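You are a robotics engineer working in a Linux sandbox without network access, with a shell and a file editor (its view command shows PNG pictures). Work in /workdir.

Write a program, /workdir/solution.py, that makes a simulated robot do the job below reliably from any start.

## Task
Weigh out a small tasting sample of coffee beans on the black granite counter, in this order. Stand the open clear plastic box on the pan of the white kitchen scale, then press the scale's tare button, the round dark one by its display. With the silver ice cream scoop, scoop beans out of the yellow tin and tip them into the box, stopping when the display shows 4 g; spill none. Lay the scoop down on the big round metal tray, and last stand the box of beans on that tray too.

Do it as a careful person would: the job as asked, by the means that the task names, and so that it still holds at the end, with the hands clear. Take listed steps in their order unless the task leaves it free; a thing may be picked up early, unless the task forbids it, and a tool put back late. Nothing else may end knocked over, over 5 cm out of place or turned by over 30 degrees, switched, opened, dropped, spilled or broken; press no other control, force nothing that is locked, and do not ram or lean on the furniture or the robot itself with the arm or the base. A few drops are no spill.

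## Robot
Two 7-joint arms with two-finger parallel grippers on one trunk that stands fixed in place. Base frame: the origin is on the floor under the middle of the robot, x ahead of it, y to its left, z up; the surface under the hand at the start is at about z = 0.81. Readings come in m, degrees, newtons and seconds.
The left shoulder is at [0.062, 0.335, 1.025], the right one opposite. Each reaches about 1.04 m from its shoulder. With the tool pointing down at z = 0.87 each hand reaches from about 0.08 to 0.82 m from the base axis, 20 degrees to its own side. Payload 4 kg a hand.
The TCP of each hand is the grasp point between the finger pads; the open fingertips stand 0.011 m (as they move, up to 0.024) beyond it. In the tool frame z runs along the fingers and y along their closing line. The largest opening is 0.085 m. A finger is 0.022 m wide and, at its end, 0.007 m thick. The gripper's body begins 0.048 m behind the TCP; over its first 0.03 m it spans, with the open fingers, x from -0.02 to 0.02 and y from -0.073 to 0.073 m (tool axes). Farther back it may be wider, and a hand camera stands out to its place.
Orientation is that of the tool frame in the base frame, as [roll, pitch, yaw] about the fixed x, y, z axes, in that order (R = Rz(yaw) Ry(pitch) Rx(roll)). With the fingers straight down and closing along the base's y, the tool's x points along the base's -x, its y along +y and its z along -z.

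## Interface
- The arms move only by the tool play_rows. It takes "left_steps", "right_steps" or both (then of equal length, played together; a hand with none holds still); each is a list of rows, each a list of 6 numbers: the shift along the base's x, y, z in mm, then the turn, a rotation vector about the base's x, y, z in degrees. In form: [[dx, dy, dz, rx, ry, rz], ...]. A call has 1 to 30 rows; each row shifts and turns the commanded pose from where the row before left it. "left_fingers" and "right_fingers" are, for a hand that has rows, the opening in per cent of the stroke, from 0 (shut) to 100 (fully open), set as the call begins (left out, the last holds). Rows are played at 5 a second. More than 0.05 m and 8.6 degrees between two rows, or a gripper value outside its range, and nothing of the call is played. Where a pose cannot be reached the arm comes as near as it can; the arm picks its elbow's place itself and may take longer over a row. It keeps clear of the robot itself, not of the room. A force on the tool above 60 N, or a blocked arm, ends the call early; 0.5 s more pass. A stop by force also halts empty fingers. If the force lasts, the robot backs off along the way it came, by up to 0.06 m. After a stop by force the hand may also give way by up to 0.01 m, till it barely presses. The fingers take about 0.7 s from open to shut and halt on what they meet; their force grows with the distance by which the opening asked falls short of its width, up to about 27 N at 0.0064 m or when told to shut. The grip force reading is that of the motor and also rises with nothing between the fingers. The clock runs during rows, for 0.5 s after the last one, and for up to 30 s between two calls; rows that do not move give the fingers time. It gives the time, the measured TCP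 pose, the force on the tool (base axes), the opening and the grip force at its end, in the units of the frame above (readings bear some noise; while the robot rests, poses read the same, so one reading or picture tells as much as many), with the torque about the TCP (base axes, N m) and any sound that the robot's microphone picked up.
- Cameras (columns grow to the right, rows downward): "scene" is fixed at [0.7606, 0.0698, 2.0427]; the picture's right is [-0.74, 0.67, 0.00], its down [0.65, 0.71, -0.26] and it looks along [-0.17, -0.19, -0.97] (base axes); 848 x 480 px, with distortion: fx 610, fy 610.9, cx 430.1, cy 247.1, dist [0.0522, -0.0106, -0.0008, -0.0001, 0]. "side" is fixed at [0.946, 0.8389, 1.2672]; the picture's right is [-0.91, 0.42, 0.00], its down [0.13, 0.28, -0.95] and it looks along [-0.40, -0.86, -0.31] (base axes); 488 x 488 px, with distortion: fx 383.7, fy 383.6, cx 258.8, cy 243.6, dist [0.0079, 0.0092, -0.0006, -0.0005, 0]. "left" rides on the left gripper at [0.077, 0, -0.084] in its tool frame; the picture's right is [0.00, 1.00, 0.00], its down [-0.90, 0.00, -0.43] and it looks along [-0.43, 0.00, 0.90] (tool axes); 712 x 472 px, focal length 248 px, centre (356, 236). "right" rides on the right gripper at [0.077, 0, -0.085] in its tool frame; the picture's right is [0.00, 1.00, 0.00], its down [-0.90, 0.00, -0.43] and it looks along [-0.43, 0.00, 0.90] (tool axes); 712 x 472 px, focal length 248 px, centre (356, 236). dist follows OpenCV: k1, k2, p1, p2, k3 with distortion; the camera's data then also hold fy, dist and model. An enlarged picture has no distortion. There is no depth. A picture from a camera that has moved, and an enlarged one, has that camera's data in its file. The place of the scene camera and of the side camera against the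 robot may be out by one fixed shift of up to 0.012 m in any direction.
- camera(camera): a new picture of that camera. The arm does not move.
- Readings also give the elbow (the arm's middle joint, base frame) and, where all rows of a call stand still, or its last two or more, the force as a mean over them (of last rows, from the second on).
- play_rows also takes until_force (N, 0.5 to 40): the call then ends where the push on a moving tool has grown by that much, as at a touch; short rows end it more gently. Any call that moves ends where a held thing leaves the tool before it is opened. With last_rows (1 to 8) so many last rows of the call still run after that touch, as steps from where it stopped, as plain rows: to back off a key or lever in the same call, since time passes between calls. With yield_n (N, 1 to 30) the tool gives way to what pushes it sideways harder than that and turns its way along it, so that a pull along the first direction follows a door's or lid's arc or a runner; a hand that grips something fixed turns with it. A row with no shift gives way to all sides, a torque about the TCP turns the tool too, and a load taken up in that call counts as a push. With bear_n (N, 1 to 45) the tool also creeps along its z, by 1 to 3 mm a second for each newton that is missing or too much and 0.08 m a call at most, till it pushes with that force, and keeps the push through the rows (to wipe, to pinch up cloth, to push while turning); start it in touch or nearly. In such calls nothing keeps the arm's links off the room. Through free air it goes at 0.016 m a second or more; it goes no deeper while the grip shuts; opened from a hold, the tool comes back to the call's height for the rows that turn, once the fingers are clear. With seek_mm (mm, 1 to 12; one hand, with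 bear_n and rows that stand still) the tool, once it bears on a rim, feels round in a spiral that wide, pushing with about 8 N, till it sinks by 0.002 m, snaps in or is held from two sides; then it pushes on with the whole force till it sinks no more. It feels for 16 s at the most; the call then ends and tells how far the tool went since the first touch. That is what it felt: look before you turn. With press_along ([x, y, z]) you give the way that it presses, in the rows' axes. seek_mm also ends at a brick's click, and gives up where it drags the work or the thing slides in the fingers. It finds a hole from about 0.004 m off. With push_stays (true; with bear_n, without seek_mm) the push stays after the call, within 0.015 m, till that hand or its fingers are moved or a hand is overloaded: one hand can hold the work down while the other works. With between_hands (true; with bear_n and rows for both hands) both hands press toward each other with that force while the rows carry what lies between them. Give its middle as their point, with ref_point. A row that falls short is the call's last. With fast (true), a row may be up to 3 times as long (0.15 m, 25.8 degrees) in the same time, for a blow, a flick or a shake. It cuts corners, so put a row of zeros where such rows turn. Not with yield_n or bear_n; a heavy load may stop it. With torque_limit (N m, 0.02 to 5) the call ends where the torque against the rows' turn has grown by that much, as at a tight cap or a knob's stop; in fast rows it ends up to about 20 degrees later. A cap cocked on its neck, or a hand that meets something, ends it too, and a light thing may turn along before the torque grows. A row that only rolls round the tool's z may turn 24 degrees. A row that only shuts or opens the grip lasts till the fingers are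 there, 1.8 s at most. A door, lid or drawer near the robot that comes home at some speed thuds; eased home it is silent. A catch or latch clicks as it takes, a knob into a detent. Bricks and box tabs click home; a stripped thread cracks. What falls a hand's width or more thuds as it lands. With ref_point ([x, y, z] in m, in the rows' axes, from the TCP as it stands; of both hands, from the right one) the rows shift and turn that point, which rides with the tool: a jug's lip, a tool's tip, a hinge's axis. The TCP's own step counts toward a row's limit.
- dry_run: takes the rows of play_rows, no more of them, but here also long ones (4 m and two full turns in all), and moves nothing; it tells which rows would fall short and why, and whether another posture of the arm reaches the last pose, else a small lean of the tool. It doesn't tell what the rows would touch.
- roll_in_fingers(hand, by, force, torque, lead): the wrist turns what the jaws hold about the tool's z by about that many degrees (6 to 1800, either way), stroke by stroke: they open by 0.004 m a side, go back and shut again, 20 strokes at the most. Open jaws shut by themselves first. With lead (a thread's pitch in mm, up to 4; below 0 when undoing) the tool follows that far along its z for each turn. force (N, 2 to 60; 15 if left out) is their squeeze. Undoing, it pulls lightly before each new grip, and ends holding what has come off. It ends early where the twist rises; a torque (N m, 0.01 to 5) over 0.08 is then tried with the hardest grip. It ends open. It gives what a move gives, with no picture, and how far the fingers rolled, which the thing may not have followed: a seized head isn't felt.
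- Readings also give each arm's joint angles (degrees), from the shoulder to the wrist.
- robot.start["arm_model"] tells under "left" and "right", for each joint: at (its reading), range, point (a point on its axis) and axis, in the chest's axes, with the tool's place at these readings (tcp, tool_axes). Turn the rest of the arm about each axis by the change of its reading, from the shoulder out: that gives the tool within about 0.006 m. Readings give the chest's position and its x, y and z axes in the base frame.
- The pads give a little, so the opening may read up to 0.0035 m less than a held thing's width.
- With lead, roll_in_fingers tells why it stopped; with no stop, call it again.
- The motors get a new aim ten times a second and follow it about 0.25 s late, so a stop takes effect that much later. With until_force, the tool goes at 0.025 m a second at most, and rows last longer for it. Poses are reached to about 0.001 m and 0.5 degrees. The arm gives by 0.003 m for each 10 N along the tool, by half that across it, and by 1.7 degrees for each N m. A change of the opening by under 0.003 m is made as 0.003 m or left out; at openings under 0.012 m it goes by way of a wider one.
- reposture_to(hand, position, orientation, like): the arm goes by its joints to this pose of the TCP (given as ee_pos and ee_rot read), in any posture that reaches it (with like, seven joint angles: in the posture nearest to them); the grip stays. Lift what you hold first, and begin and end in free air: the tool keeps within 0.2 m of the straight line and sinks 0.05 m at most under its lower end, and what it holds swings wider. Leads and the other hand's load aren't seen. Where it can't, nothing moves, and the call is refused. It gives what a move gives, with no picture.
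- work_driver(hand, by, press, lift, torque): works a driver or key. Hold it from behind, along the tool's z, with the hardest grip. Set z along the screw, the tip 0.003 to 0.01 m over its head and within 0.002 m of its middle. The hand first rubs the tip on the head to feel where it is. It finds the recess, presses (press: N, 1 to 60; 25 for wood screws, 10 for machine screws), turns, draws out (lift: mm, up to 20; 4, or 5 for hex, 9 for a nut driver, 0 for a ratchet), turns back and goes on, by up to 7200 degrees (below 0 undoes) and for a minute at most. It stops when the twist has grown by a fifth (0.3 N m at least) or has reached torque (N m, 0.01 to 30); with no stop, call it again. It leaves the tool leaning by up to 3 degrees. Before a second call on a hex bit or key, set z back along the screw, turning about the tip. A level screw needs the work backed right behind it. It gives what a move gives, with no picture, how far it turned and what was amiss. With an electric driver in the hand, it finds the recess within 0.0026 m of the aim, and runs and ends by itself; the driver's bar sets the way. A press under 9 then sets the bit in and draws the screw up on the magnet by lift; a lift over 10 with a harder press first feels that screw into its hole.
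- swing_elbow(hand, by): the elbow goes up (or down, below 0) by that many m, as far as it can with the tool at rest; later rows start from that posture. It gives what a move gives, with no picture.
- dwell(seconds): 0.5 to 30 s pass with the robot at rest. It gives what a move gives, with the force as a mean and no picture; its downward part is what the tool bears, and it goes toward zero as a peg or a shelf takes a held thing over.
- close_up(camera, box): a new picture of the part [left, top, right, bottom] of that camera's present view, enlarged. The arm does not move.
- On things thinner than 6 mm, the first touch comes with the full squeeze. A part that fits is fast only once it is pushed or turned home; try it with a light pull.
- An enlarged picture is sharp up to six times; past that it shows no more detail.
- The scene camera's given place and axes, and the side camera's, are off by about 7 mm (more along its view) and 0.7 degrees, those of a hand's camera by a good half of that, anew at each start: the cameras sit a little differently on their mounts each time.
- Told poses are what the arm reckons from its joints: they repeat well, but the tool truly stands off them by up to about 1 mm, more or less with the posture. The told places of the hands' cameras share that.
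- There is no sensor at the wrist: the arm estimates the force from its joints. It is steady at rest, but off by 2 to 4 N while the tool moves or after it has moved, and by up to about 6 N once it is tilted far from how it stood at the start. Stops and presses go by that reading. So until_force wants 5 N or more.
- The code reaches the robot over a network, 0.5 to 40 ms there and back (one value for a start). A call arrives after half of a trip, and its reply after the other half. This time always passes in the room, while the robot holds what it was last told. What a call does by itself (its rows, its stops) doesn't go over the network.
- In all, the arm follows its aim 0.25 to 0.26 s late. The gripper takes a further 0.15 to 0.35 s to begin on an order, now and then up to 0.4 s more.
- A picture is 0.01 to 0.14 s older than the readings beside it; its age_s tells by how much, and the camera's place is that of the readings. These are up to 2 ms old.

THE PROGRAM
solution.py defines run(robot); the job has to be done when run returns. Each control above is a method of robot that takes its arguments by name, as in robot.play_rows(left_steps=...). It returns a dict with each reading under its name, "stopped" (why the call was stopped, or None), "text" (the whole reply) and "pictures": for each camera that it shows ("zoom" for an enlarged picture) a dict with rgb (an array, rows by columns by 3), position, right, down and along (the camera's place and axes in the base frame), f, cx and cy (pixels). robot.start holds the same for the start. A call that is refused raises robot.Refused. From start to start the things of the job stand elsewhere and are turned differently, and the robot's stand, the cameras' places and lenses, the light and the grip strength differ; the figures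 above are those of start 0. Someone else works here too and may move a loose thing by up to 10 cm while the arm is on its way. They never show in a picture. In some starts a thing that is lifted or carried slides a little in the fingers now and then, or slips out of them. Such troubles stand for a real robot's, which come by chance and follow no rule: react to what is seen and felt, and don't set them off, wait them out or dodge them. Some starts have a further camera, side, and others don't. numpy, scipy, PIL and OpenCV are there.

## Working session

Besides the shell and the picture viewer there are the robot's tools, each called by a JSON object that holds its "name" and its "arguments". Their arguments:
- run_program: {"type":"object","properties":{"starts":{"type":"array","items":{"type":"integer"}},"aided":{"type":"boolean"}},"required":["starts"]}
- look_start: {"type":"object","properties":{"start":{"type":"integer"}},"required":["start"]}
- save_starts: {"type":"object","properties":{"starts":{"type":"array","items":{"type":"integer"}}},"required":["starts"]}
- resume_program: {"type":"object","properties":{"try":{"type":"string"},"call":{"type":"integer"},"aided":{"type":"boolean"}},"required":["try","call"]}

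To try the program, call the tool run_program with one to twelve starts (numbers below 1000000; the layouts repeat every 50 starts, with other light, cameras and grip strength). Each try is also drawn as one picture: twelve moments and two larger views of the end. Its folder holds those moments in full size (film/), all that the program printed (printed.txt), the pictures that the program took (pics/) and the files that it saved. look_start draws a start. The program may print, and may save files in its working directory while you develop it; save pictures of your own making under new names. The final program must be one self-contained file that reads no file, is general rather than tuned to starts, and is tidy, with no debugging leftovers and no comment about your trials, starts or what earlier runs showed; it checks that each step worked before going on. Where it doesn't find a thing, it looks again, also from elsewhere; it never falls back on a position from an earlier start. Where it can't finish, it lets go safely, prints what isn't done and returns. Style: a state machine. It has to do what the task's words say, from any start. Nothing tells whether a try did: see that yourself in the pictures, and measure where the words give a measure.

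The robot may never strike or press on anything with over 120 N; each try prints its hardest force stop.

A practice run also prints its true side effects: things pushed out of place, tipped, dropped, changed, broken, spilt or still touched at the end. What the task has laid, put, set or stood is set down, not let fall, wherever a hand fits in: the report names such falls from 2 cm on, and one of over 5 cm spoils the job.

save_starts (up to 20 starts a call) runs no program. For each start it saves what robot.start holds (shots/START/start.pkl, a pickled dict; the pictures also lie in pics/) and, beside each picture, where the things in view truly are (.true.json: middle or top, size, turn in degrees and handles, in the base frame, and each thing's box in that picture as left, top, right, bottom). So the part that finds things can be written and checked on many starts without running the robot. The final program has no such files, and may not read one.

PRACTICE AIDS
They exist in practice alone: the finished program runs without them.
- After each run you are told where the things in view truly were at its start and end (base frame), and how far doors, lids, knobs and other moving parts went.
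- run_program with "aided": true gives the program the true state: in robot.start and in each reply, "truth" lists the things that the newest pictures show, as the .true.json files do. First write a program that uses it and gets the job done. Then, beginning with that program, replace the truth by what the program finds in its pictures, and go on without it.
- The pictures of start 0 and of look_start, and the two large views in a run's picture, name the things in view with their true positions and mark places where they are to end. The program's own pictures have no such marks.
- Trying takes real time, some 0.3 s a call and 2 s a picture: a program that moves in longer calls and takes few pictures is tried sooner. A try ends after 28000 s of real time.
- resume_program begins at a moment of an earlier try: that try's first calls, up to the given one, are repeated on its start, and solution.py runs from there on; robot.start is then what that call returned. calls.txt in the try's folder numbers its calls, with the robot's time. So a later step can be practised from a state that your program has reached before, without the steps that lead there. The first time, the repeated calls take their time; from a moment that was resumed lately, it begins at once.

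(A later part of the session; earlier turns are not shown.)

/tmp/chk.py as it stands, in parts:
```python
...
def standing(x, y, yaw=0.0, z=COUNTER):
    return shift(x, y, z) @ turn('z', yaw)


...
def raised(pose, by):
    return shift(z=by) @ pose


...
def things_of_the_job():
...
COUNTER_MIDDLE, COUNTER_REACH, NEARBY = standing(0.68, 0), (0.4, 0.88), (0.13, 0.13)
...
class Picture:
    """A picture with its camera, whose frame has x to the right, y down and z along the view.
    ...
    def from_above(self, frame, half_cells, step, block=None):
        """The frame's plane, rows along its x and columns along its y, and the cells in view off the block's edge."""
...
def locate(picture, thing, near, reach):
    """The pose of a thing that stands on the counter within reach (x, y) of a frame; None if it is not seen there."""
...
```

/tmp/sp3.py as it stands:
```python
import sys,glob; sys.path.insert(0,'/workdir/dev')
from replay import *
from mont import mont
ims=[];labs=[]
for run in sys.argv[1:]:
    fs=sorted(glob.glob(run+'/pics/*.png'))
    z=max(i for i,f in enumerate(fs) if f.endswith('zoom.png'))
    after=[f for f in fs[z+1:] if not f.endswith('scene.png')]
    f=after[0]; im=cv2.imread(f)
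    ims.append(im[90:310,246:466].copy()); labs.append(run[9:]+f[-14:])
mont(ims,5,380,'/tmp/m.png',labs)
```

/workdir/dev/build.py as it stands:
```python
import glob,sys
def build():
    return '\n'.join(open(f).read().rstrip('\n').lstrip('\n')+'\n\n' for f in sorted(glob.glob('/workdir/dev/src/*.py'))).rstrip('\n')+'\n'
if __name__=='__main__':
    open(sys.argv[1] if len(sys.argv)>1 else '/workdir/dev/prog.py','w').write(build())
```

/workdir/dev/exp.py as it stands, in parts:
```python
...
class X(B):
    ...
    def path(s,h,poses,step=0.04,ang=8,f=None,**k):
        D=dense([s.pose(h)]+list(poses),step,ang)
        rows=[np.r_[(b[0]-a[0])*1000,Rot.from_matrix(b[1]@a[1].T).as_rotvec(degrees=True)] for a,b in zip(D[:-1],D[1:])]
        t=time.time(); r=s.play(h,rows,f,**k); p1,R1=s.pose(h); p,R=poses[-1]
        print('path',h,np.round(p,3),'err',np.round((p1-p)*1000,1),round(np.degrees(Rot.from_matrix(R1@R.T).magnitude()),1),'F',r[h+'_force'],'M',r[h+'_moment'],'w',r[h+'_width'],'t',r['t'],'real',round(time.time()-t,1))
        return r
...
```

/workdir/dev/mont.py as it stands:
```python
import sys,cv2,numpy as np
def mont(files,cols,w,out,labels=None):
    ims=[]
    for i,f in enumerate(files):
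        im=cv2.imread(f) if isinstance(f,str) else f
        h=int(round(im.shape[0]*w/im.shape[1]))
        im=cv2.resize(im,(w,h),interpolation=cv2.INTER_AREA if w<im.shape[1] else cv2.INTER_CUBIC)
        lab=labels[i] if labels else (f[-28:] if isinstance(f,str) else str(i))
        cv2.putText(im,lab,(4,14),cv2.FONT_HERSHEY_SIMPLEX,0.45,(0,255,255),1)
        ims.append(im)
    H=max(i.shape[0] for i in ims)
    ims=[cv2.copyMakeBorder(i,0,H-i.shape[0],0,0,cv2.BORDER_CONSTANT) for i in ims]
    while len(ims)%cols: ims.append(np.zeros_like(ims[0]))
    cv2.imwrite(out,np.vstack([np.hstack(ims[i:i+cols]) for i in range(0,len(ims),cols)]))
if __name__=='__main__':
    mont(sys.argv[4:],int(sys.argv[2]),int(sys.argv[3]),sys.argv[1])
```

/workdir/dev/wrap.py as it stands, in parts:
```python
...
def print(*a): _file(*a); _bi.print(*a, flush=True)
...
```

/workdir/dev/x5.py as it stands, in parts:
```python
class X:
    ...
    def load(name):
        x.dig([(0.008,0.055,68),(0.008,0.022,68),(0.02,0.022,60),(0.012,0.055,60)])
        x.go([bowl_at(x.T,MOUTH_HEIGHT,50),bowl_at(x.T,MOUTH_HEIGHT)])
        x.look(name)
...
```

View /tmp/m.png

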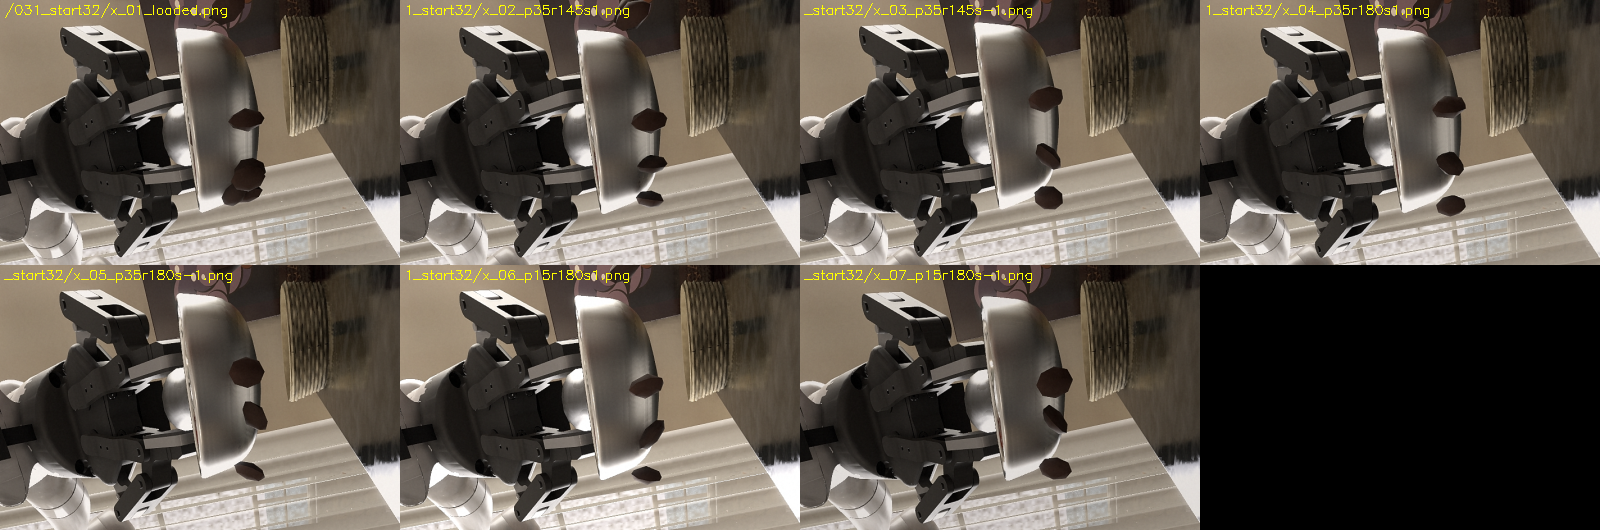

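```bash
cd /workdir && python dev/build.py /workdir/solution.py && diff solution.py dev/sol_024_clean.py && echo "same as tested" && wc -l solution.py && grep -n -i -E "truth|open\(|pickle|imwrite|\.save|start ?[0-9]|trial|debug" solution.py; cat dev/src/60_worker.py
```

```text
same as tested
1816 solution.py

# ------------------------------------------------------------------------------- looking and moving

HOVER = 0.05


def views_of(point, distance, tilts, turn_step=45):
    """Tool poses whose camera sees the point from that distance, clear of the fingers; the cost grows with the tilt."""
    return [(tilt / 50, shift(*point) @ turn('z', side) @ turn('y', tilt) @ turn('z', roll - side) @ shift(z=distance)
             @ DOWN @ turn('y', 8) @ inv(CAMERA_PLACE))
            for tilt in tilts for side in range(0, 360 if tilt else 1, turn_step) for roll in range(0, 360, 30)]


class Worker:
    """Finds things, takes them and puts them down."""

    def __init__(self, robot):
        self.body = Body(robot)
        self.arms = self.body.arms
        self.eyes = Eyes(self.body)
        self.things = things_of_the_job()
        self.scale, self.tray, self.box, self.tin, self.scoop, self.lid, self.mug = self.things
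        self.overview = None

    def holder(self, thing):
        return next((arm for arm in self.arms if arm.holding is thing), None)

    def free_arms(self):
        return [arm for arm in self.arms if not arm.holding]

    def standing_things(self, *ignored):
        return [thing for thing in self.things
                if thing.pose is not None and thing not in ignored and not self.holder(thing)]

    def blocks(self, *ignored):
        """What the arms keep clear of; they may reach down into the tray."""
        return [replace(thing.block, height=TRAY_FLOOR + 0.002) if thing is self.tray else thing.block
                for thing in self.standing_things(*ignored)]

    def park(self, *arms):
        for arm in sorted(arms or self.arms, key=lambda arm: level_gap(arm.pose, arm.home)):
            if not arm.holding:
                arm.park(self.blocks())

    # Looking

    def support_under(self, pose):
        """The scale or the tray, if a thing in this pose stands on it."""
        return next((support for support in (self.scale, self.tray)
                     if support.pose is not None and support.block.side_distance(pose[:3, 3]) < -0.02), None)

    def supports_for(self, thing, anywhere):
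        """What the thing may stand on, None being the counter, beginning with what it last stood on."""
        if thing.origin is None or thing is self.tin:
            return [None]
        supports = [support for support in (self.scale, self.tray)
                    if anywhere or support.block.side_distance(thing.place) < 0.05]
        return sorted([None, *supports], key=lambda support: support is not self.support_under(thing.pose))

    def spot(self, picture, thing, anywhere=False):
        """Looks for the thing in the picture, near its last place or anywhere; notes its pose if it is there."""
        for support in self.supports_for(thing, anywhere):
            height = {None: 0.0, self.scale: SCALE.height, self.tray: TRAY_FLOOR}[support]
            if thing is self.mug:
                pose = locate_red(picture, self.blocks(thing))
            elif support:
                pose = locate_on(picture, thing, support.block, height)
            elif anywhere or thing.pose is None:
                pose = locate(picture, thing, COUNTER_MIDDLE, COUNTER_REACH)
            else:
                pose = locate(picture, thing, at_height(thing.pose, COUNTER), NEARBY)
            if pose is not None and self.support_under(pose) in (support, thing):
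                yaw = yaw_of(pose)
                if thing.pose is not None:
                    yaw = yaw_of(thing.pose) + (wrapped(yaw - yaw_of(thing.pose), thing.period) if thing.period else 0)
                thing.pose = standing(*pose[:2, 3], yaw, COUNTER + height)
                return True
        return False

    def has_moved(self, picture, thing, tolerance=0.02):
        """Whether the picture shows the thing away from its known pose; only then the new pose is noted."""
        before = thing.pose
        self.spot(picture, thing)
        distance, angle = gap(before, thing.pose)
        if distance > tolerance or angle > 10:
            return True
        thing.pose = before
        return False

    def plan_view(self, views, arms, other=()):
        """The arm and its route to the best of the views, clear of the other arm's postures; None if there is none."""
        found = []
        for arm in arms:
            routes = [arm.way_to(pose) for _, pose in views]
            choices = arm.rank(routes, np.array([cost for cost, _ in views]), self.blocks(), other=other)
            found += [(choice.cost, arm, routes[choice.index]) for choice in choices[:1]]
        return min(found, key=lambda option: option[0])[1:] if found else None

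    def go_to_view(self, views, arms, other=()):
        """Takes a free hand to the best of the views, parking the other arm unless its postures are given."""
        plan = self.plan_view(views, arms, other)
        if plan is None:
            raise OutOfReach('no hand can get a view')
        arm, route = plan
        if not len(other):
            self.park(self.body.other(arm))
        arm.go(route, QUICK)
        return arm

    def look_from_above(self, point, distance):
        """A picture of the point's surroundings from a free hand."""
        busy = [arm.postures()[0] for arm in self.arms if arm.holding]
        arm = self.go_to_view(views_of(point, distance, (0, 25, 45), 90), self.free_arms(), busy)
        return self.eyes.picture(arm.name)

    def find(self, thing):
        """Looks for a thing where it last was, then with the fixed cameras, then all over the counter."""
        if thing.pose is not None and self.spot(self.look_from_above(thing.place, 0.32), thing):
            return
        self.park()
        if thing.pose is not None and self.spot(self.eyes.close_up('scene', thing.place, 0.2), thing):
            return
        if any(self.spot(self.eyes.picture(camera), thing, anywhere=True) for camera in self.eyes.fixed):
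            return
        for y in (0.55, 0.2, -0.2, -0.55):
            if self.spot(self.look_from_above((0.62, y, COUNTER), 0.42), thing, anywhere=True):
                return
        raise Trouble(f'the {thing.name} is nowhere to be seen')

    def approach(self, thing, plan, fingers):
        """Brings a hand over the thing, anew if that has moved.

        plan() gives the arm, and its tool's pose in the thing's frame.
        """
        looked_round = False
        for _ in range(4):
            arm, tool = plan()
            self.park(self.body.other(arm))
            arm.go(arm.way_to(raised(thing.pose @ tool, HOVER)), QUICK, fingers)
            before = thing.pose
            if self.spot(self.eyes.picture(arm.name), thing) or looked_round:
                distance, angle = gap(before, thing.pose)
                if distance < 0.02 and angle < 10:
                    return arm, tool
            else:
                self.find(thing)
                looked_round = gap(before, thing.pose)[0] < 0.01
        raise Trouble(f'the {thing.name} cannot be seen well enough')

    def calibrate(self):
        """Finds how the cameras sit on their mounts, from several views of the scale."""
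        def sighting(picture):
            guess, _ = next(search(picture, self.scale, self.scale.pose, (0.14, 0.14), np.arange(-30, 31, 3), 0.005))
            _, share, marks = fit(picture, self.scale.outlines, guess, [0.01, 0.01, 0.015, 1, 1, 2],
                                  (0.015, 0.008, 0.003, 0.002))
            return [marks] if share > 0.6 else []
        sightings = {'scene': sighting(self.eyes.close_up('scene', self.scale.place, 0.2))}
        for arm in self.arms:
            views, sightings[arm.name] = views_of(raised(self.scale.pose, SCALE.height)[:3, 3], 0.27, (0, 20, 35)), []
            with suppress(OutOfReach):
                for _ in range(3):
                    self.go_to_view(views, [arm])
                    sightings[arm.name] += sighting(self.eyes.picture(arm.name))
                    views = [view for view in views if abs(wrapped(yaw_of(view[1]) - yaw_of(arm.pose))) > 70]
        if not all(sightings[arm.name] for arm in self.arms):
            raise Trouble('a hand camera did not see the scale')
        self.scale.pose = self.eyes.calibrate(sightings, self.scale.pose)

    # Moving things

    def carry_height(self, thing, start, end):
        """The least height at which the thing clears everything between two poses."""
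        way = np.linspace(start[:3, 3], end[:3, 3], 15)
        radius = thing.shape.length / 2 + 0.005
        tops = [other.place[2] + other.shape.height for other in self.standing_things(thing)
                if other.block.side_distance(way).min() < radius]
        return max(tops + [start[2, 3], end[2, 3]]) + 0.016

    def plan_put(self, arm, thing, grip, places, joints=None, sag=0.0):
        """The cost and the tool's route for bringing the held thing to the best of the places, or None."""
        start = (arm.pose if joints is None else arm.forward(joints)[0][0]) @ inv(grip)
        floor = at_height(start, COUNTER)
        heights = np.array([self.carry_height(thing, floor, place) + sag for _, place in places])
        routes = [np.array([at_least(start, height), at_height(place, height), place, raised(place, HOVER)]) @ grip
                  for height, (_, place) in zip(heights, places)]
        costs = np.array([cost for cost, _ in places]) + 5 * (heights - COUNTER)
        for choice in arm.rank(routes, costs, self.blocks(thing), joints):
            return choice.cost, list(routes[choice.index])
        return None

    def plan_take(self, thing, grips, afterwards, places=None):
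        """The hand and grip that take the thing at the least cost, counting afterwards(arm, grip, joints)."""
        options = []
        for arm in self.free_arms():
            usable = [(cost, grip) for cost, grip in grips if places is None or arm.reaches(places @ grip)]
            routes = [arm.way_to(raised(thing.pose @ grip, HOVER)) + [thing.pose @ grip] for _, grip in usable]
            choices = arm.rank(routes, np.array([cost for cost, _ in usable]), self.blocks(thing))
            options += [(choice, arm, usable[choice.index][1]) for choice in choices]
        least, best = np.inf, None
        for number, (choice, arm, grip) in enumerate(sorted(options, key=lambda option: option[0].cost)):
            if best and (choice.cost + 1 > least or number > 15):
                break
            later = afterwards(arm, grip, choice.joints)
            if later and choice.cost + later[0] < least:
                least, best = choice.cost + later[0], (arm, grip)
        if best is None:
            raise OutOfReach(f'no hand can take the {thing.name} and go on with it')
        return best

    def take(self, thing, grips, afterwards, places=None):
        """Grips the thing where it stands; gives the arm that holds it."""
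        arm, grip = self.approach(thing, lambda: self.plan_take(thing, grips, afterwards, places), thing.opening)
        if thing.origin is None:
            thing.origin = thing.pose
        aim = thing.pose @ grip
        if level_gap(arm.pose, aim) > 0.003:
            arm.go([raised(aim, HOVER - 0.01)])
        if arm.feel_toward(aim, 10) < 0.006:
            arm.set_fingers(0)
            if thing.widths[0] < arm.width < thing.widths[1]:
                arm.holding, arm.grip, arm.gripped_width = thing, grip, arm.width
                return arm
        self.let_go(arm, thing)
        raise Trouble(f'the fingers missed the {thing.name}')

    def let_go(self, arm, thing):
        arm.holding = None
        arm.set_fingers(thing.opening)
        arm.go([raised(arm.pose, HOVER)])

    def put(self, arm, places, sag=0.0):
        """Sets the held thing down by feel on the best of the places; by sag it may hang lower than its grip tells."""
        thing = arm.holding
        plan = self.plan_put(arm, thing, arm.grip, places, sag=sag)
        if plan is None:
            raise OutOfReach(f'the {arm.name} hand cannot put the {thing.name} down there')
        lifted, above, aim, _ = plan[1]
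        self.park(self.body.other(arm))
        arm.go([lifted])
        arm.go([above], eased=True)
        support = self.support_under(aim @ inv(arm.grip))
        if support and self.has_moved(self.eyes.picture(arm.name), support):
            raise Trouble(f'the {support.name} has moved')
        has_slid = abs(arm.width - arm.gripped_width) > 0.002
        if arm.feel_toward(raised(aim, -0.005), 14 if sag else 8) > (0.035 if has_slid else 0.022):
            arm.go([above])
            raise Trouble(f'something is in the way under the {thing.name}')
        thing.pose = aim @ inv(arm.grip)
        self.let_go(arm, thing)

    def bring(self, thing, grips, places):
        """Moves the thing to the best of the places; gives the arm that did it."""
        def putting(arm, grip, joints):
            return self.plan_put(arm, thing, grip, places, joints)
        poses = np.reshape([place for _, place in places], (-1, 4, 4))
        arm = self.holder(thing) or self.take(thing, grips, putting, poses)
        self.put(arm, places)
        return arm

    def free_places(self, thing, yaws, cost_of, enough):
        """The cheapest places on the bare counter with room for the thing and for fingers round it."""
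        def is_free(pose):
            return (all(block.side_distance(apply(pose, outline)).min() > 0.015 + block.height / 2 for block in others)
                    and bare_counter(self.overview, thing.shape.at(pose)))
        others = [other.block for other in self.standing_things(thing)]
        outline = top_edge(thing.shape, 'grey', spacing=0.02).points
        spots = [standing(x, y) for x, y in product(np.arange(0.4, 0.85, 0.035), np.arange(-0.7, 0.71, 0.035))]
        places = []
        for spot in sorted(spots, key=cost_of):
            if len(places) < enough and all(level_gap(spot, place) > 0.045 for _, place in places):
                places += [(cost_of(spot), pose) for pose in (spot @ turn('z', yaw) for yaw in yaws) if is_free(pose)]
        return places
```

{"name": "run_program", "arguments": {"starts": [40,41,42,43,44,45,46,47,48,49]}}

```text
start 40: the program ran to its end; ended at 261 s after 150 calls; force stops 0; side effects: none; picture: runs/032_start40/film.png
truly, at the start (base frame, m): food box middle [0.446, -0.035, 0.84], turned 2.0 degrees; kitchen scale pan top [0.588, 0.113, 0.828], turned -90.0 degrees; kitchen scale tare button middle [0.484, 0.058, 0.829], slid to -0.0 (shut 0.0, open 0.002); ice cream scoop middle [0.503, 0.405, 0.823], turned -111.0 degrees; coffee bean tin middle [0.631, 0.489, 0.852], turned 110.0 degrees; serving tray middle [0.803, -0.437, 0.819], turned 77.0 degrees; lid middle [0.43, -0.287, 0.818], turned -90.0 degrees; kitchen scale middle [0.57, 0.113, 0.819], turned -90.0 degrees
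truly, at the end (base frame, m): food box middle [0.777, -0.468, 0.844], turned -40.0 degrees; kitchen scale pan top [0.588, 0.113, 0.828], turned -90.0 degrees; kitchen scale tare button middle [0.484, 0.058, 0.829], slid to -0.0 (shut 0.0, open 0.002); ice cream scoop middle [0.809, -0.345, 0.827], turned -20.0 degrees; coffee bean tin middle [0.63, 0.489, 0.852], turned 116.0 degrees; serving tray middle [0.803, -0.437, 0.819], turned 77.0 degrees
truly, parts that move: kitchen scale tare button slides from 0 (shut) to 2 (open) mm: -0 at the start, -0 to 1.6 on the way, -0 at the end; counter linen top drawer slides from 0 (shut) to 424 (open) mm: 0 at the start, 0 to 0 on the way, 0 at the end; counter linen middle drawer slides from 0 (shut) to 424 (open) mm: 0 at the start, 0 to 0 on the way, 0 at the end
Done.

start 41: the program ran to its end; ended at 345 s after 212 calls; force stops 0; side effects: none; picture: runs/032_start41/film.png
truly, at the start (base frame, m): food box middle [0.534, -0.384, 0.84], turned -91.0 degrees; kitchen scale pan top [0.588, -0.2, 0.828], turned -90.0 degrees; kitchen scale tare button middle [0.484, -0.255, 0.829], slid to -0.0 (shut 0.0, open 0.002); ice cream scoop middle [0.485, 0.218, 0.823], turned 149.0 degrees; coffee bean tin middle [0.731, -0.044, 0.852], turned -84.0 degrees; serving tray middle [0.857, -0.552, 0.819], turned 21.0 degrees; lid middle [0.43, -0.6, 0.818], turned -90.0 degrees; kitchen scale middle [0.57, -0.2, 0.819], turned -90.0 degrees
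truly, at the end (base frame, m): food box middle [0.851, -0.549, 0.844], turned 120.0 degrees; kitchen scale pan top [0.588, -0.2, 0.828], turned -90.0 degrees; kitchen scale tare button middle [0.484, -0.255, 0.829], slid to -0.0 (shut 0.0, open 0.002); ice cream scoop middle [0.76, -0.572, 0.827], turned -60.0 degrees; coffee bean tin middle [0.73, -0.043, 0.852], turned -90.0 degrees; serving tray middle [0.857, -0.552, 0.819], turned 21.0 degrees; lid middle [0.43, -0.6, 0.818], turned -90.0 degrees
truly, parts that move: kitchen scale tare button slides from 0 (shut) to 2 (open) mm: -0 at the start, -0 to 1.5 on the way, -0 at the end; counter linen top drawer slides from 0 (shut) to 424 (open) mm: 0 at the start, 0 to 0 on the way, 0 at the end; counter linen middle drawer slides from 0 (shut) to 424 (open) mm: 0 at the start, 0 to 0 on the way, 0 at the end
Done.

start 42: the program ran to its end; ended at 256 s after 146 calls; force stops 0; side effects: none; picture: runs/032_start42/film.png
truly, at the start (base frame, m): food box middle [0.458, -0.041, 0.84], turned -173.0 degrees; kitchen scale pan top [0.638, 0.186, 0.828], turned -90.0 degrees; kitchen scale tare button middle [0.534, 0.131, 0.829], slid to -0.0 (shut 0.0, open 0.002); ice cream scoop middle [0.462, 0.514, 0.823], turned 12.0 degrees; coffee bean tin middle [0.534, 0.36, 0.852], turned -176.0 degrees; serving tray middle [0.909, -0.189, 0.819], turned -71.0 degrees; lid middle [0.48, -0.214, 0.818], turned -90.0 degrees; kitchen scale middle [0.62, 0.186, 0.819], turned -90.0 degrees
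truly, at the end (base frame, m): food box middle [0.863, -0.23, 0.844], turned -140.0 degrees; kitchen scale pan top [0.638, 0.186, 0.828], turned -90.0 degrees; kitchen scale tare button middle [0.534, 0.131, 0.829], slid to -0.0 (shut 0.0, open 0.002); ice cream scoop middle [0.884, -0.1, 0.827], turned 0.0 degrees; coffee bean tin middle [0.533, 0.362, 0.852], turned -171.0 degrees; serving tray middle [0.909, -0.189, 0.819], turned -71.0 degrees
truly, parts that move: kitchen scale tare button slides from 0 (shut) to 2 (open) mm: -0 at the start, -0 to 1.5 on the way, -0 at the end; counter linen top drawer slides from 0 (shut) to 424 (open) mm: 0 at the start, 0 to 0 on the way, 0 at the end; counter linen middle drawer slides from 0 (shut) to 424 (open) mm: 0 at the start, 0 to 0 on the way, 0 at the end
Done.

start 43: the program ran to its end; ended at 347 s after 218 calls; force stops 0; side effects: none; picture: runs/032_start43/film.png
truly, at the start (base frame, m): food box middle [0.38, -0.187, 0.84], turned 82.0 degrees; kitchen scale pan top [0.553, 0.0, 0.828], turned -90.0 degrees; kitchen scale tare button middle [0.449, -0.055, 0.829], slid to -0.0 (shut 0.0, open 0.002); ice cream scoop middle [0.481, 0.445, 0.823], turned 158.0 degrees; coffee bean tin middle [0.673, 0.302, 0.852], turned 92.0 degrees; serving tray middle [0.857, -0.496, 0.819], turned -171.0 degrees; kitchen scale middle [0.535, 0.0, 0.819], turned -90.0 degrees; lid middle [0.395, -0.4, 0.818], turned -90.0 degrees
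truly, at the end (base frame, m): food box middle [0.853, -0.491, 0.844], turned -84.0 degrees; kitchen scale pan top [0.553, 0.0, 0.828], turned -90.0 degrees; kitchen scale tare button middle [0.449, -0.055, 0.829], slid to -0.0 (shut 0.0, open 0.002); ice cream scoop middle [0.763, -0.478, 0.827], turned -80.0 degrees; coffee bean tin middle [0.677, 0.299, 0.852], turned 92.0 degrees; serving tray middle [0.857, -0.496, 0.819], turned -171.0 degrees; lid middle [0.395, -0.4, 0.818], turned -90.0 degrees
truly, parts that move: kitchen scale tare button slides from 0 (shut) to 2 (open) mm: -0 at the start, -0 to 1.6 on the way, -0 at the end; counter linen top drawer slides from 0 (shut) to 424 (open) mm: 0 at the start, 0 to 0 on the way, 0 at the end; counter linen middle drawer slides from 0 (shut) to 424 (open) mm: 0 at the start, 0 to 0 on the way, 0 at the end
Done.

start 44: the program ran to its end; ended at 358 s after 224 calls; force stops 0; side effects: none; picture: runs/032_start44/film.png
truly, at the start (base frame, m): food box middle [0.418, -0.104, 0.84], turned -148.0 degrees; kitchen scale pan top [0.588, 0.083, 0.828], turned -90.0 degrees; kitchen scale tare button middle [0.484, 0.028, 0.829], slid to -0.0 (shut 0.0, open 0.002); ice cream scoop middle [0.643, 0.37, 0.823], turned 19.0 degrees; coffee bean tin middle [0.379, 0.273, 0.852], turned 106.0 degrees; serving tray middle [0.821, -0.448, 0.819], turned 155.0 degrees; lid middle [0.43, -0.317, 0.818], turned -90.0 degrees; kitchen scale middle [0.57, 0.083, 0.819], turned -90.0 degrees
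truly, at the end (base frame, m): food box middle [0.777, -0.483, 0.844], turned 40.0 degrees; kitchen scale pan top [0.588, 0.083, 0.828], turned -90.0 degrees; kitchen scale tare button middle [0.484, 0.028, 0.829], slid to -0.0 (shut 0.0, open 0.002); ice cream scoop middle [0.766, -0.371, 0.827], turned 20.0 degrees; coffee bean tin middle [0.38, 0.276, 0.852], turned 105.0 degrees; serving tray middle [0.821, -0.448, 0.819], turned 155.0 degrees
truly, parts that move: kitchen scale tare button slides from 0 (shut) to 2 (open) mm: -0 at the start, -0 to 1.6 on the way, -0 at the end; counter linen top drawer slides from 0 (shut) to 424 (open) mm: 0 at the start, 0 to 0 on the way, 0 at the end; counter linen middle drawer slides from 0 (shut) to 424 (open) mm: 0 at the start, 0 to 0 on the way, 0 at the end
Done.

start 45: the program ran to its end; ended at 436 s after 271 calls; force stops 0; side effects: none; picture: runs/032_start45/film.png
truly, at the start (base frame, m): food box middle [0.557, -0.168, 0.84], turned 63.0 degrees; kitchen scale pan top [0.781, -0.05, 0.828], turned -90.0 degrees; kitchen scale tare button middle [0.677, -0.105, 0.829], slid to -0.0 (shut 0.0, open 0.002); ice cream scoop middle [0.513, 0.317, 0.823], turned 155.0 degrees; coffee bean tin middle [0.882, 0.26, 0.852], turned -7.0 degrees; serving tray middle [0.904, -0.363, 0.819], turned -172.0 degrees; lid middle [0.623, -0.45, 0.818], turned -90.0 degrees; kitchen scale middle [0.763, -0.05, 0.819], turned -90.0 degrees
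truly, at the end (base frame, m): food box middle [0.881, -0.408, 0.844], turned 20.0 degrees; kitchen scale pan top [0.781, -0.05, 0.828], turned -90.0 degrees; kitchen scale tare button middle [0.677, -0.105, 0.829], slid to -0.0 (shut 0.0, open 0.002); ice cream scoop middle [0.905, -0.269, 0.827], turned -20.0 degrees; coffee bean tin middle [0.883, 0.259, 0.852], turned -7.0 degrees; serving tray middle [0.904, -0.363, 0.819], turned -172.0 degrees
truly, parts that move: kitchen scale tare button slides from 0 (shut) to 2 (open) mm: -0 at the start, -0 to 1.5 on the way, -0 at the end
dig: the scoop slipped out of the left hand
Done.

start 46: the program ran to its end; ended at 307 s after 174 calls; force stops 0; side effects: none; picture: runs/032_start46/film.png
truly, at the start (base frame, m): food box middle [0.477, -0.156, 0.84], turned 143.0 degrees; kitchen scale pan top [0.588, 0.03, 0.828], turned -90.0 degrees; kitchen scale tare button middle [0.484, -0.025, 0.829], slid to -0.0 (shut 0.0, open 0.002); ice cream scoop middle [0.707, 0.25, 0.823], turned 90.0 degrees; coffee bean tin middle [0.432, 0.426, 0.852], turned 105.0 degrees; serving tray middle [0.873, -0.454, 0.819], turned -76.0 degrees; lid middle [0.43, -0.37, 0.818], turned -90.0 degrees; kitchen scale middle [0.57, 0.03, 0.819], turned -90.0 degrees
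truly, at the end (base frame, m): food box middle [0.856, -0.481, 0.844], turned -120.0 degrees; kitchen scale pan top [0.588, 0.03, 0.828], turned -90.0 degrees; kitchen scale tare button middle [0.484, -0.025, 0.829], slid to -0.0 (shut 0.0, open 0.002); ice cream scoop middle [0.797, -0.405, 0.827], turned -120.0 degrees; coffee bean tin middle [0.434, 0.424, 0.852], turned 106.0 degrees; serving tray middle [0.873, -0.454, 0.819], turned -76.0 degrees; lid middle [0.43, -0.37, 0.818], turned -90.0 degrees
truly, parts that move: kitchen scale tare button slides from 0 (shut) to 2 (open) mm: -0 at the start, -0 to 1.5 on the way, -0 at the end; counter linen top drawer slides from 0 (shut) to 424 (open) mm: 0 at the start, 0 to 0 on the way, 0 at the end; counter linen middle drawer slides from 0 (shut) to 424 (open) mm: 0 at the start, 0 to 0 on the way, 0 at the end
Done.

start 47: the program ran to its end; ended at 282 s after 161 calls; force stops 0; side effects: none; picture: runs/032_start47/film.png
truly, at the start (base frame, m): food box middle [0.446, -0.25, 0.84], turned 37.0 degrees; kitchen scale pan top [0.638, -0.042, 0.828], turned -90.0 degrees; kitchen scale tare button middle [0.534, -0.097, 0.829], slid to -0.0 (shut 0.0, open 0.002); ice cream scoop middle [0.534, 0.306, 0.823], turned 110.0 degrees; coffee bean tin middle [0.712, 0.121, 0.852], turned 46.0 degrees; serving tray middle [0.821, -0.414, 0.819], turned -116.0 degrees; kitchen scale middle [0.62, -0.042, 0.819], turned -90.0 degrees; lid middle [0.48, -0.442, 0.818], turned -90.0 degrees
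truly, at the end (base frame, m): food box middle [0.82, -0.416, 0.844], turned -120.0 degrees; kitchen scale pan top [0.638, -0.042, 0.828], turned -90.0 degrees; kitchen scale tare button middle [0.534, -0.097, 0.829], slid to -0.0 (shut 0.0, open 0.002); ice cream scoop middle [0.745, -0.368, 0.827], turned 59.0 degrees; coffee bean tin middle [0.713, 0.126, 0.852], turned 45.0 degrees; serving tray middle [0.821, -0.414, 0.819], turned -116.0 degrees; lid middle [0.48, -0.442, 0.818], turned -90.0 degrees
truly, parts that move: kitchen scale tare button slides from 0 (shut) to 2 (open) mm: -0 at the start, -0 to 1.4 on the way, -0 at the end
Done.

start 48: the program ran to its end; ended at 335 s after 211 calls; force stops 0; side effects: none; picture: runs/032_start48/film.png
truly, at the start (base frame, m): food box middle [0.397, -0.14, 0.84], turned -88.0 degrees; kitchen scale pan top [0.588, 0.035, 0.828], turned -90.0 degrees; kitchen scale tare button middle [0.484, -0.02, 0.829], slid to -0.0 (shut 0.0, open 0.002); ice cream scoop middle [0.479, 0.474, 0.823], turned -173.0 degrees; coffee bean tin middle [0.399, 0.241, 0.852], turned 117.0 degrees; serving tray middle [0.772, -0.413, 0.819], turned -41.0 degrees; kitchen scale middle [0.57, 0.035, 0.819], turned -90.0 degrees; lid middle [0.43, -0.365, 0.818], turned -90.0 degrees
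truly, at the end (base frame, m): food box middle [0.768, -0.414, 0.844], turned 100.0 degrees; kitchen scale pan top [0.588, 0.035, 0.828], turned -90.0 degrees; kitchen scale tare button middle [0.484, -0.02, 0.829], slid to -0.0 (shut 0.0, open 0.002); ice cream scoop middle [0.677, -0.401, 0.827], turned -80.0 degrees; coffee bean tin middle [0.402, 0.238, 0.852], turned 124.0 degrees; serving tray middle [0.772, -0.413, 0.819], turned -41.0 degrees
truly, parts that move: kitchen scale tare button slides from 0 (shut) to 2 (open) mm: -0 at the start, -0 to 1.5 on the way, -0 at the end; counter linen top drawer slides from 0 (shut) to 424 (open) mm: 0 at the start, 0 to 0 on the way, 0 at the end; counter linen middle drawer slides from 0 (shut) to 424 (open) mm: 0 at the start, 0 to 0 on the way, 0 at the end
Done.

start 49: the program ran to its end; ended at 287 s after 163 calls; force stops 0; side effects: none; picture: runs/032_start49/film.png
truly, at the start (base frame, m): food box middle [0.415, -0.164, 0.84], turned -72.0 degrees; kitchen scale pan top [0.714, -0.05, 0.828], turned -90.0 degrees; kitchen scale tare button middle [0.61, -0.105, 0.829], slid to -0.0 (shut 0.0, open 0.002); ice cream scoop middle [0.564, 0.482, 0.823], turned 78.0 degrees; coffee bean tin middle [0.483, 0.19, 0.852], turned -21.0 degrees; serving tray middle [0.841, -0.413, 0.819], turned -3.0 degrees; kitchen scale middle [0.696, -0.05, 0.819], turned -90.0 degrees; lid middle [0.556, -0.45, 0.818], turned -90.0 degrees
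truly, at the end (base frame, m): food box middle [0.829, -0.352, 0.844], turned 100.0 degrees; kitchen scale pan top [0.714, -0.05, 0.828], turned -90.0 degrees; kitchen scale tare button middle [0.61, -0.105, 0.829], slid to -0.0 (shut 0.0, open 0.002); ice cream scoop middle [0.761, -0.464, 0.827], turned -40.0 degrees; coffee bean tin middle [0.485, 0.19, 0.852], turned -23.0 degrees; serving tray middle [0.841, -0.413, 0.819], turned -3.0 degrees
truly, parts that move: kitchen scale tare button slides from 0 (shut) to 2 (open) mm: -0 at the start, -0 to 1.5 on the way, -0 at the end; counter linen top drawer slides from 0 (shut) to 424 (open) mm: 0 at the start, 0 to 0 on the way, 0 at the end; counter linen middle drawer slides from 0 (shut) to 424 (open) mm: 0 at the start, 0 to 0 on the way, 0 at the end
Done.
```

```bash
cd /workdir && cat dev/final.py && python dev/final.py runs/032_* && cp /tmp/m.png /tmp/disp.png && python /tmp/sp3.py runs/032_* && echo ok
```

```text
import sys,glob; sys.path.insert(0,'/workdir/dev')
from replay import *
from mont import mont
ims=[];labs=[];ends=[]
for run in sys.argv[1:]:
    z=sorted(glob.glob(run+'/pics/*_zoom.png'))[-1]; ims.append(cv2.imread(z)); labs.append(run[5:])
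    s=sorted(glob.glob(run+'/pics/*_scene.png'))[-1]; p=Picture(load(s)); th={t.name:t for t in things_of_the_job()}
    tray=locate(p,th['tray'],COUNTER_MIDDLE,COUNTER_REACH)
    rgb,_=p.from_above(raised(tray,0.02),(110,110),0.002); ends.append(np.uint8(rgb[...,::-1]))
mont(ims,5,380,'/tmp/m.png',labs); mont(ends,5,380,'/tmp/e.png',labs)Traceback (most recent call last):
  File "/workdir/dev/final.py", line 9, in <module>
    rgb,_=p.from_above(raised(tray,0.02),(110,110),0.002); ends.append(np.uint8(rgb[...,::-1]))
                       ~~~~~~^^^^^^^^^^^
  File "/workdir/dev/prog.py", line 78, in raised
    return shift(z=by) @ pose
           ~~~~~~~~~~~~^~~~~~
ValueError: matmul: Input operand 1 does not have enough dimensions (has 0, gufunc core with signature (n?,k),(k,m?)->(n?,m?) requires 1)
```

View /tmp/disp.png

```text
The path /tmp/disp.png does not exist. Please provide a valid path.
```

View /tmp/e.png

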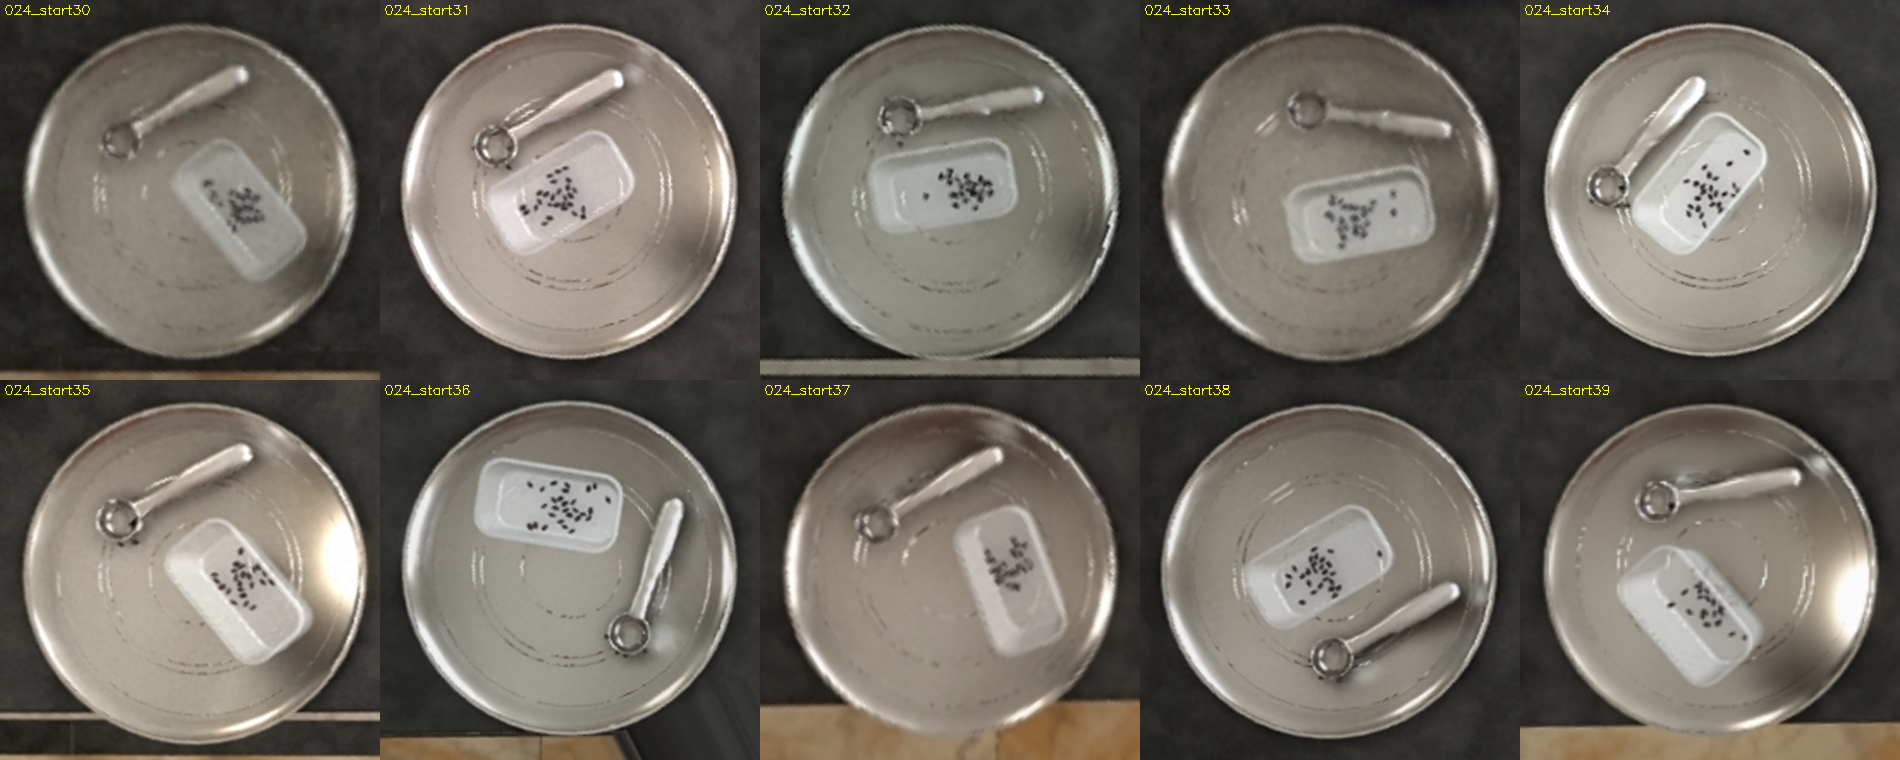

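View /tmp/m.png

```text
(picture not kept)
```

```bash
cd /workdir && rm -f /tmp/m.png /tmp/e.png && cat > dev/final2.py <<'EOF'
import sys,glob; sys.path.insert(0,'/workdir/dev')
from replay import *
from mont import mont
T={40:(0.803,-0.437),41:(0.857,-0.552),42:(0.909,-0.189),43:(0.857,-0.496),44:(0.821,-0.448),45:(0.904,-0.363),46:(0.873,-0.454),47:(0.821,-0.414),48:(0.772,-0.413),49:(0.841,-0.413)}
ims=[];labs=[];ends=[]
for n,xy in T.items():
    run=f'runs/032_start{n}'
    z=sorted(glob.glob(run+'/pics/*_zoom.png'))[-1]; ims.append(cv2.imread(z)); labs.append(run[5:])
    ss=sorted(glob.glob(run+'/pics/*_scene.png')); th={t.name:t for t in things_of_the_job()}
    out=[]
    for s in ss:
        p=Picture(load(s))
        a=locate(p,th['tray'],COUNTER_MIDDLE,COUNTER_REACH); b=locate(p,th['tray'],standing(*xy),NEARBY)
        out.append((s[-13:-10],*['-' if q is None else int(1000*norm(q[:2,3]-xy)) for q in (a,b)]))
    print(n,z[-12:],out)
    rgb,_=p.from_above(raised(standing(*xy),0.02),(110,110),0.002); ends.append(np.uint8(rgb[...,::-1]))
mont(ims,5,380,'/tmp/disp.png',labs); mont(ends,5,380,'/tmp/e.png',labs)
EOF
python dev/final2.py && python /tmp/sp3.py runs/032_* && echo ok
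```

```text
40 152_zoom.png [('000', '-', '-'), ('004', '-', '-'), ('005', '-', '-'), ('026', '-', '-'), ('153', '-', '-'), ('164', '-', '-'), ('177', '-', '-')]
41 200_zoom.png [('000', 8, 8), ('004', 8, 8), ('025', 8, 8), ('201', 8, 8), ('222', 8, 8), ('246', 8, 8)]
42 150_zoom.png [('000', 25, 24), ('004', 25, 24), ('029', 25, 25), ('151', 25, 25), ('161', 25, 25), ('174', 25, 25)]
43 214_zoom.png [('000', 6, 9), ('004', 5, 9), ('028', 5, 8), ('215', 5, 8), ('238', 5, 9), ('252', 5, 9)]
44 219_zoom.png [('000', 8, 8), ('004', 7, 8), ('005', 7, 7), ('029', 7, 8), ('220', 7, 8), ('244', 7, 7), ('258', 7, 8)]
45 274_zoom.png [('000', 4, 4), ('004', 4, 4), ('025', 4, 4), ('091', 4, 4), ('275', 4, 4), ('286', 4, 4), ('311', 4, 4)]
46 168_zoom.png [('000', 37, 37), ('004', 37, 37), ('029', 37, 37), ('169', 37, 37), ('192', 37, 37), ('206', 37, 37)]
47 154_zoom.png [('000', 11, 11), ('004', 11, 11), ('029', 11, 11), ('155', 11, 11), ('165', 11, 11), ('189', 11, 11)]
48 220_zoom.png [('000', 19, 19), ('004', 19, 19), ('025', 19, 19), ('221', 19, 19), ('231', 19, 19), ('245', 19, 19)]
49 157_zoom.png [('000', 15, 15), ('004', 15, 15), ('029', 15, 15), ('158', 15, 15), ('180', 15, 15), ('194', 15, 15)]
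ok
```

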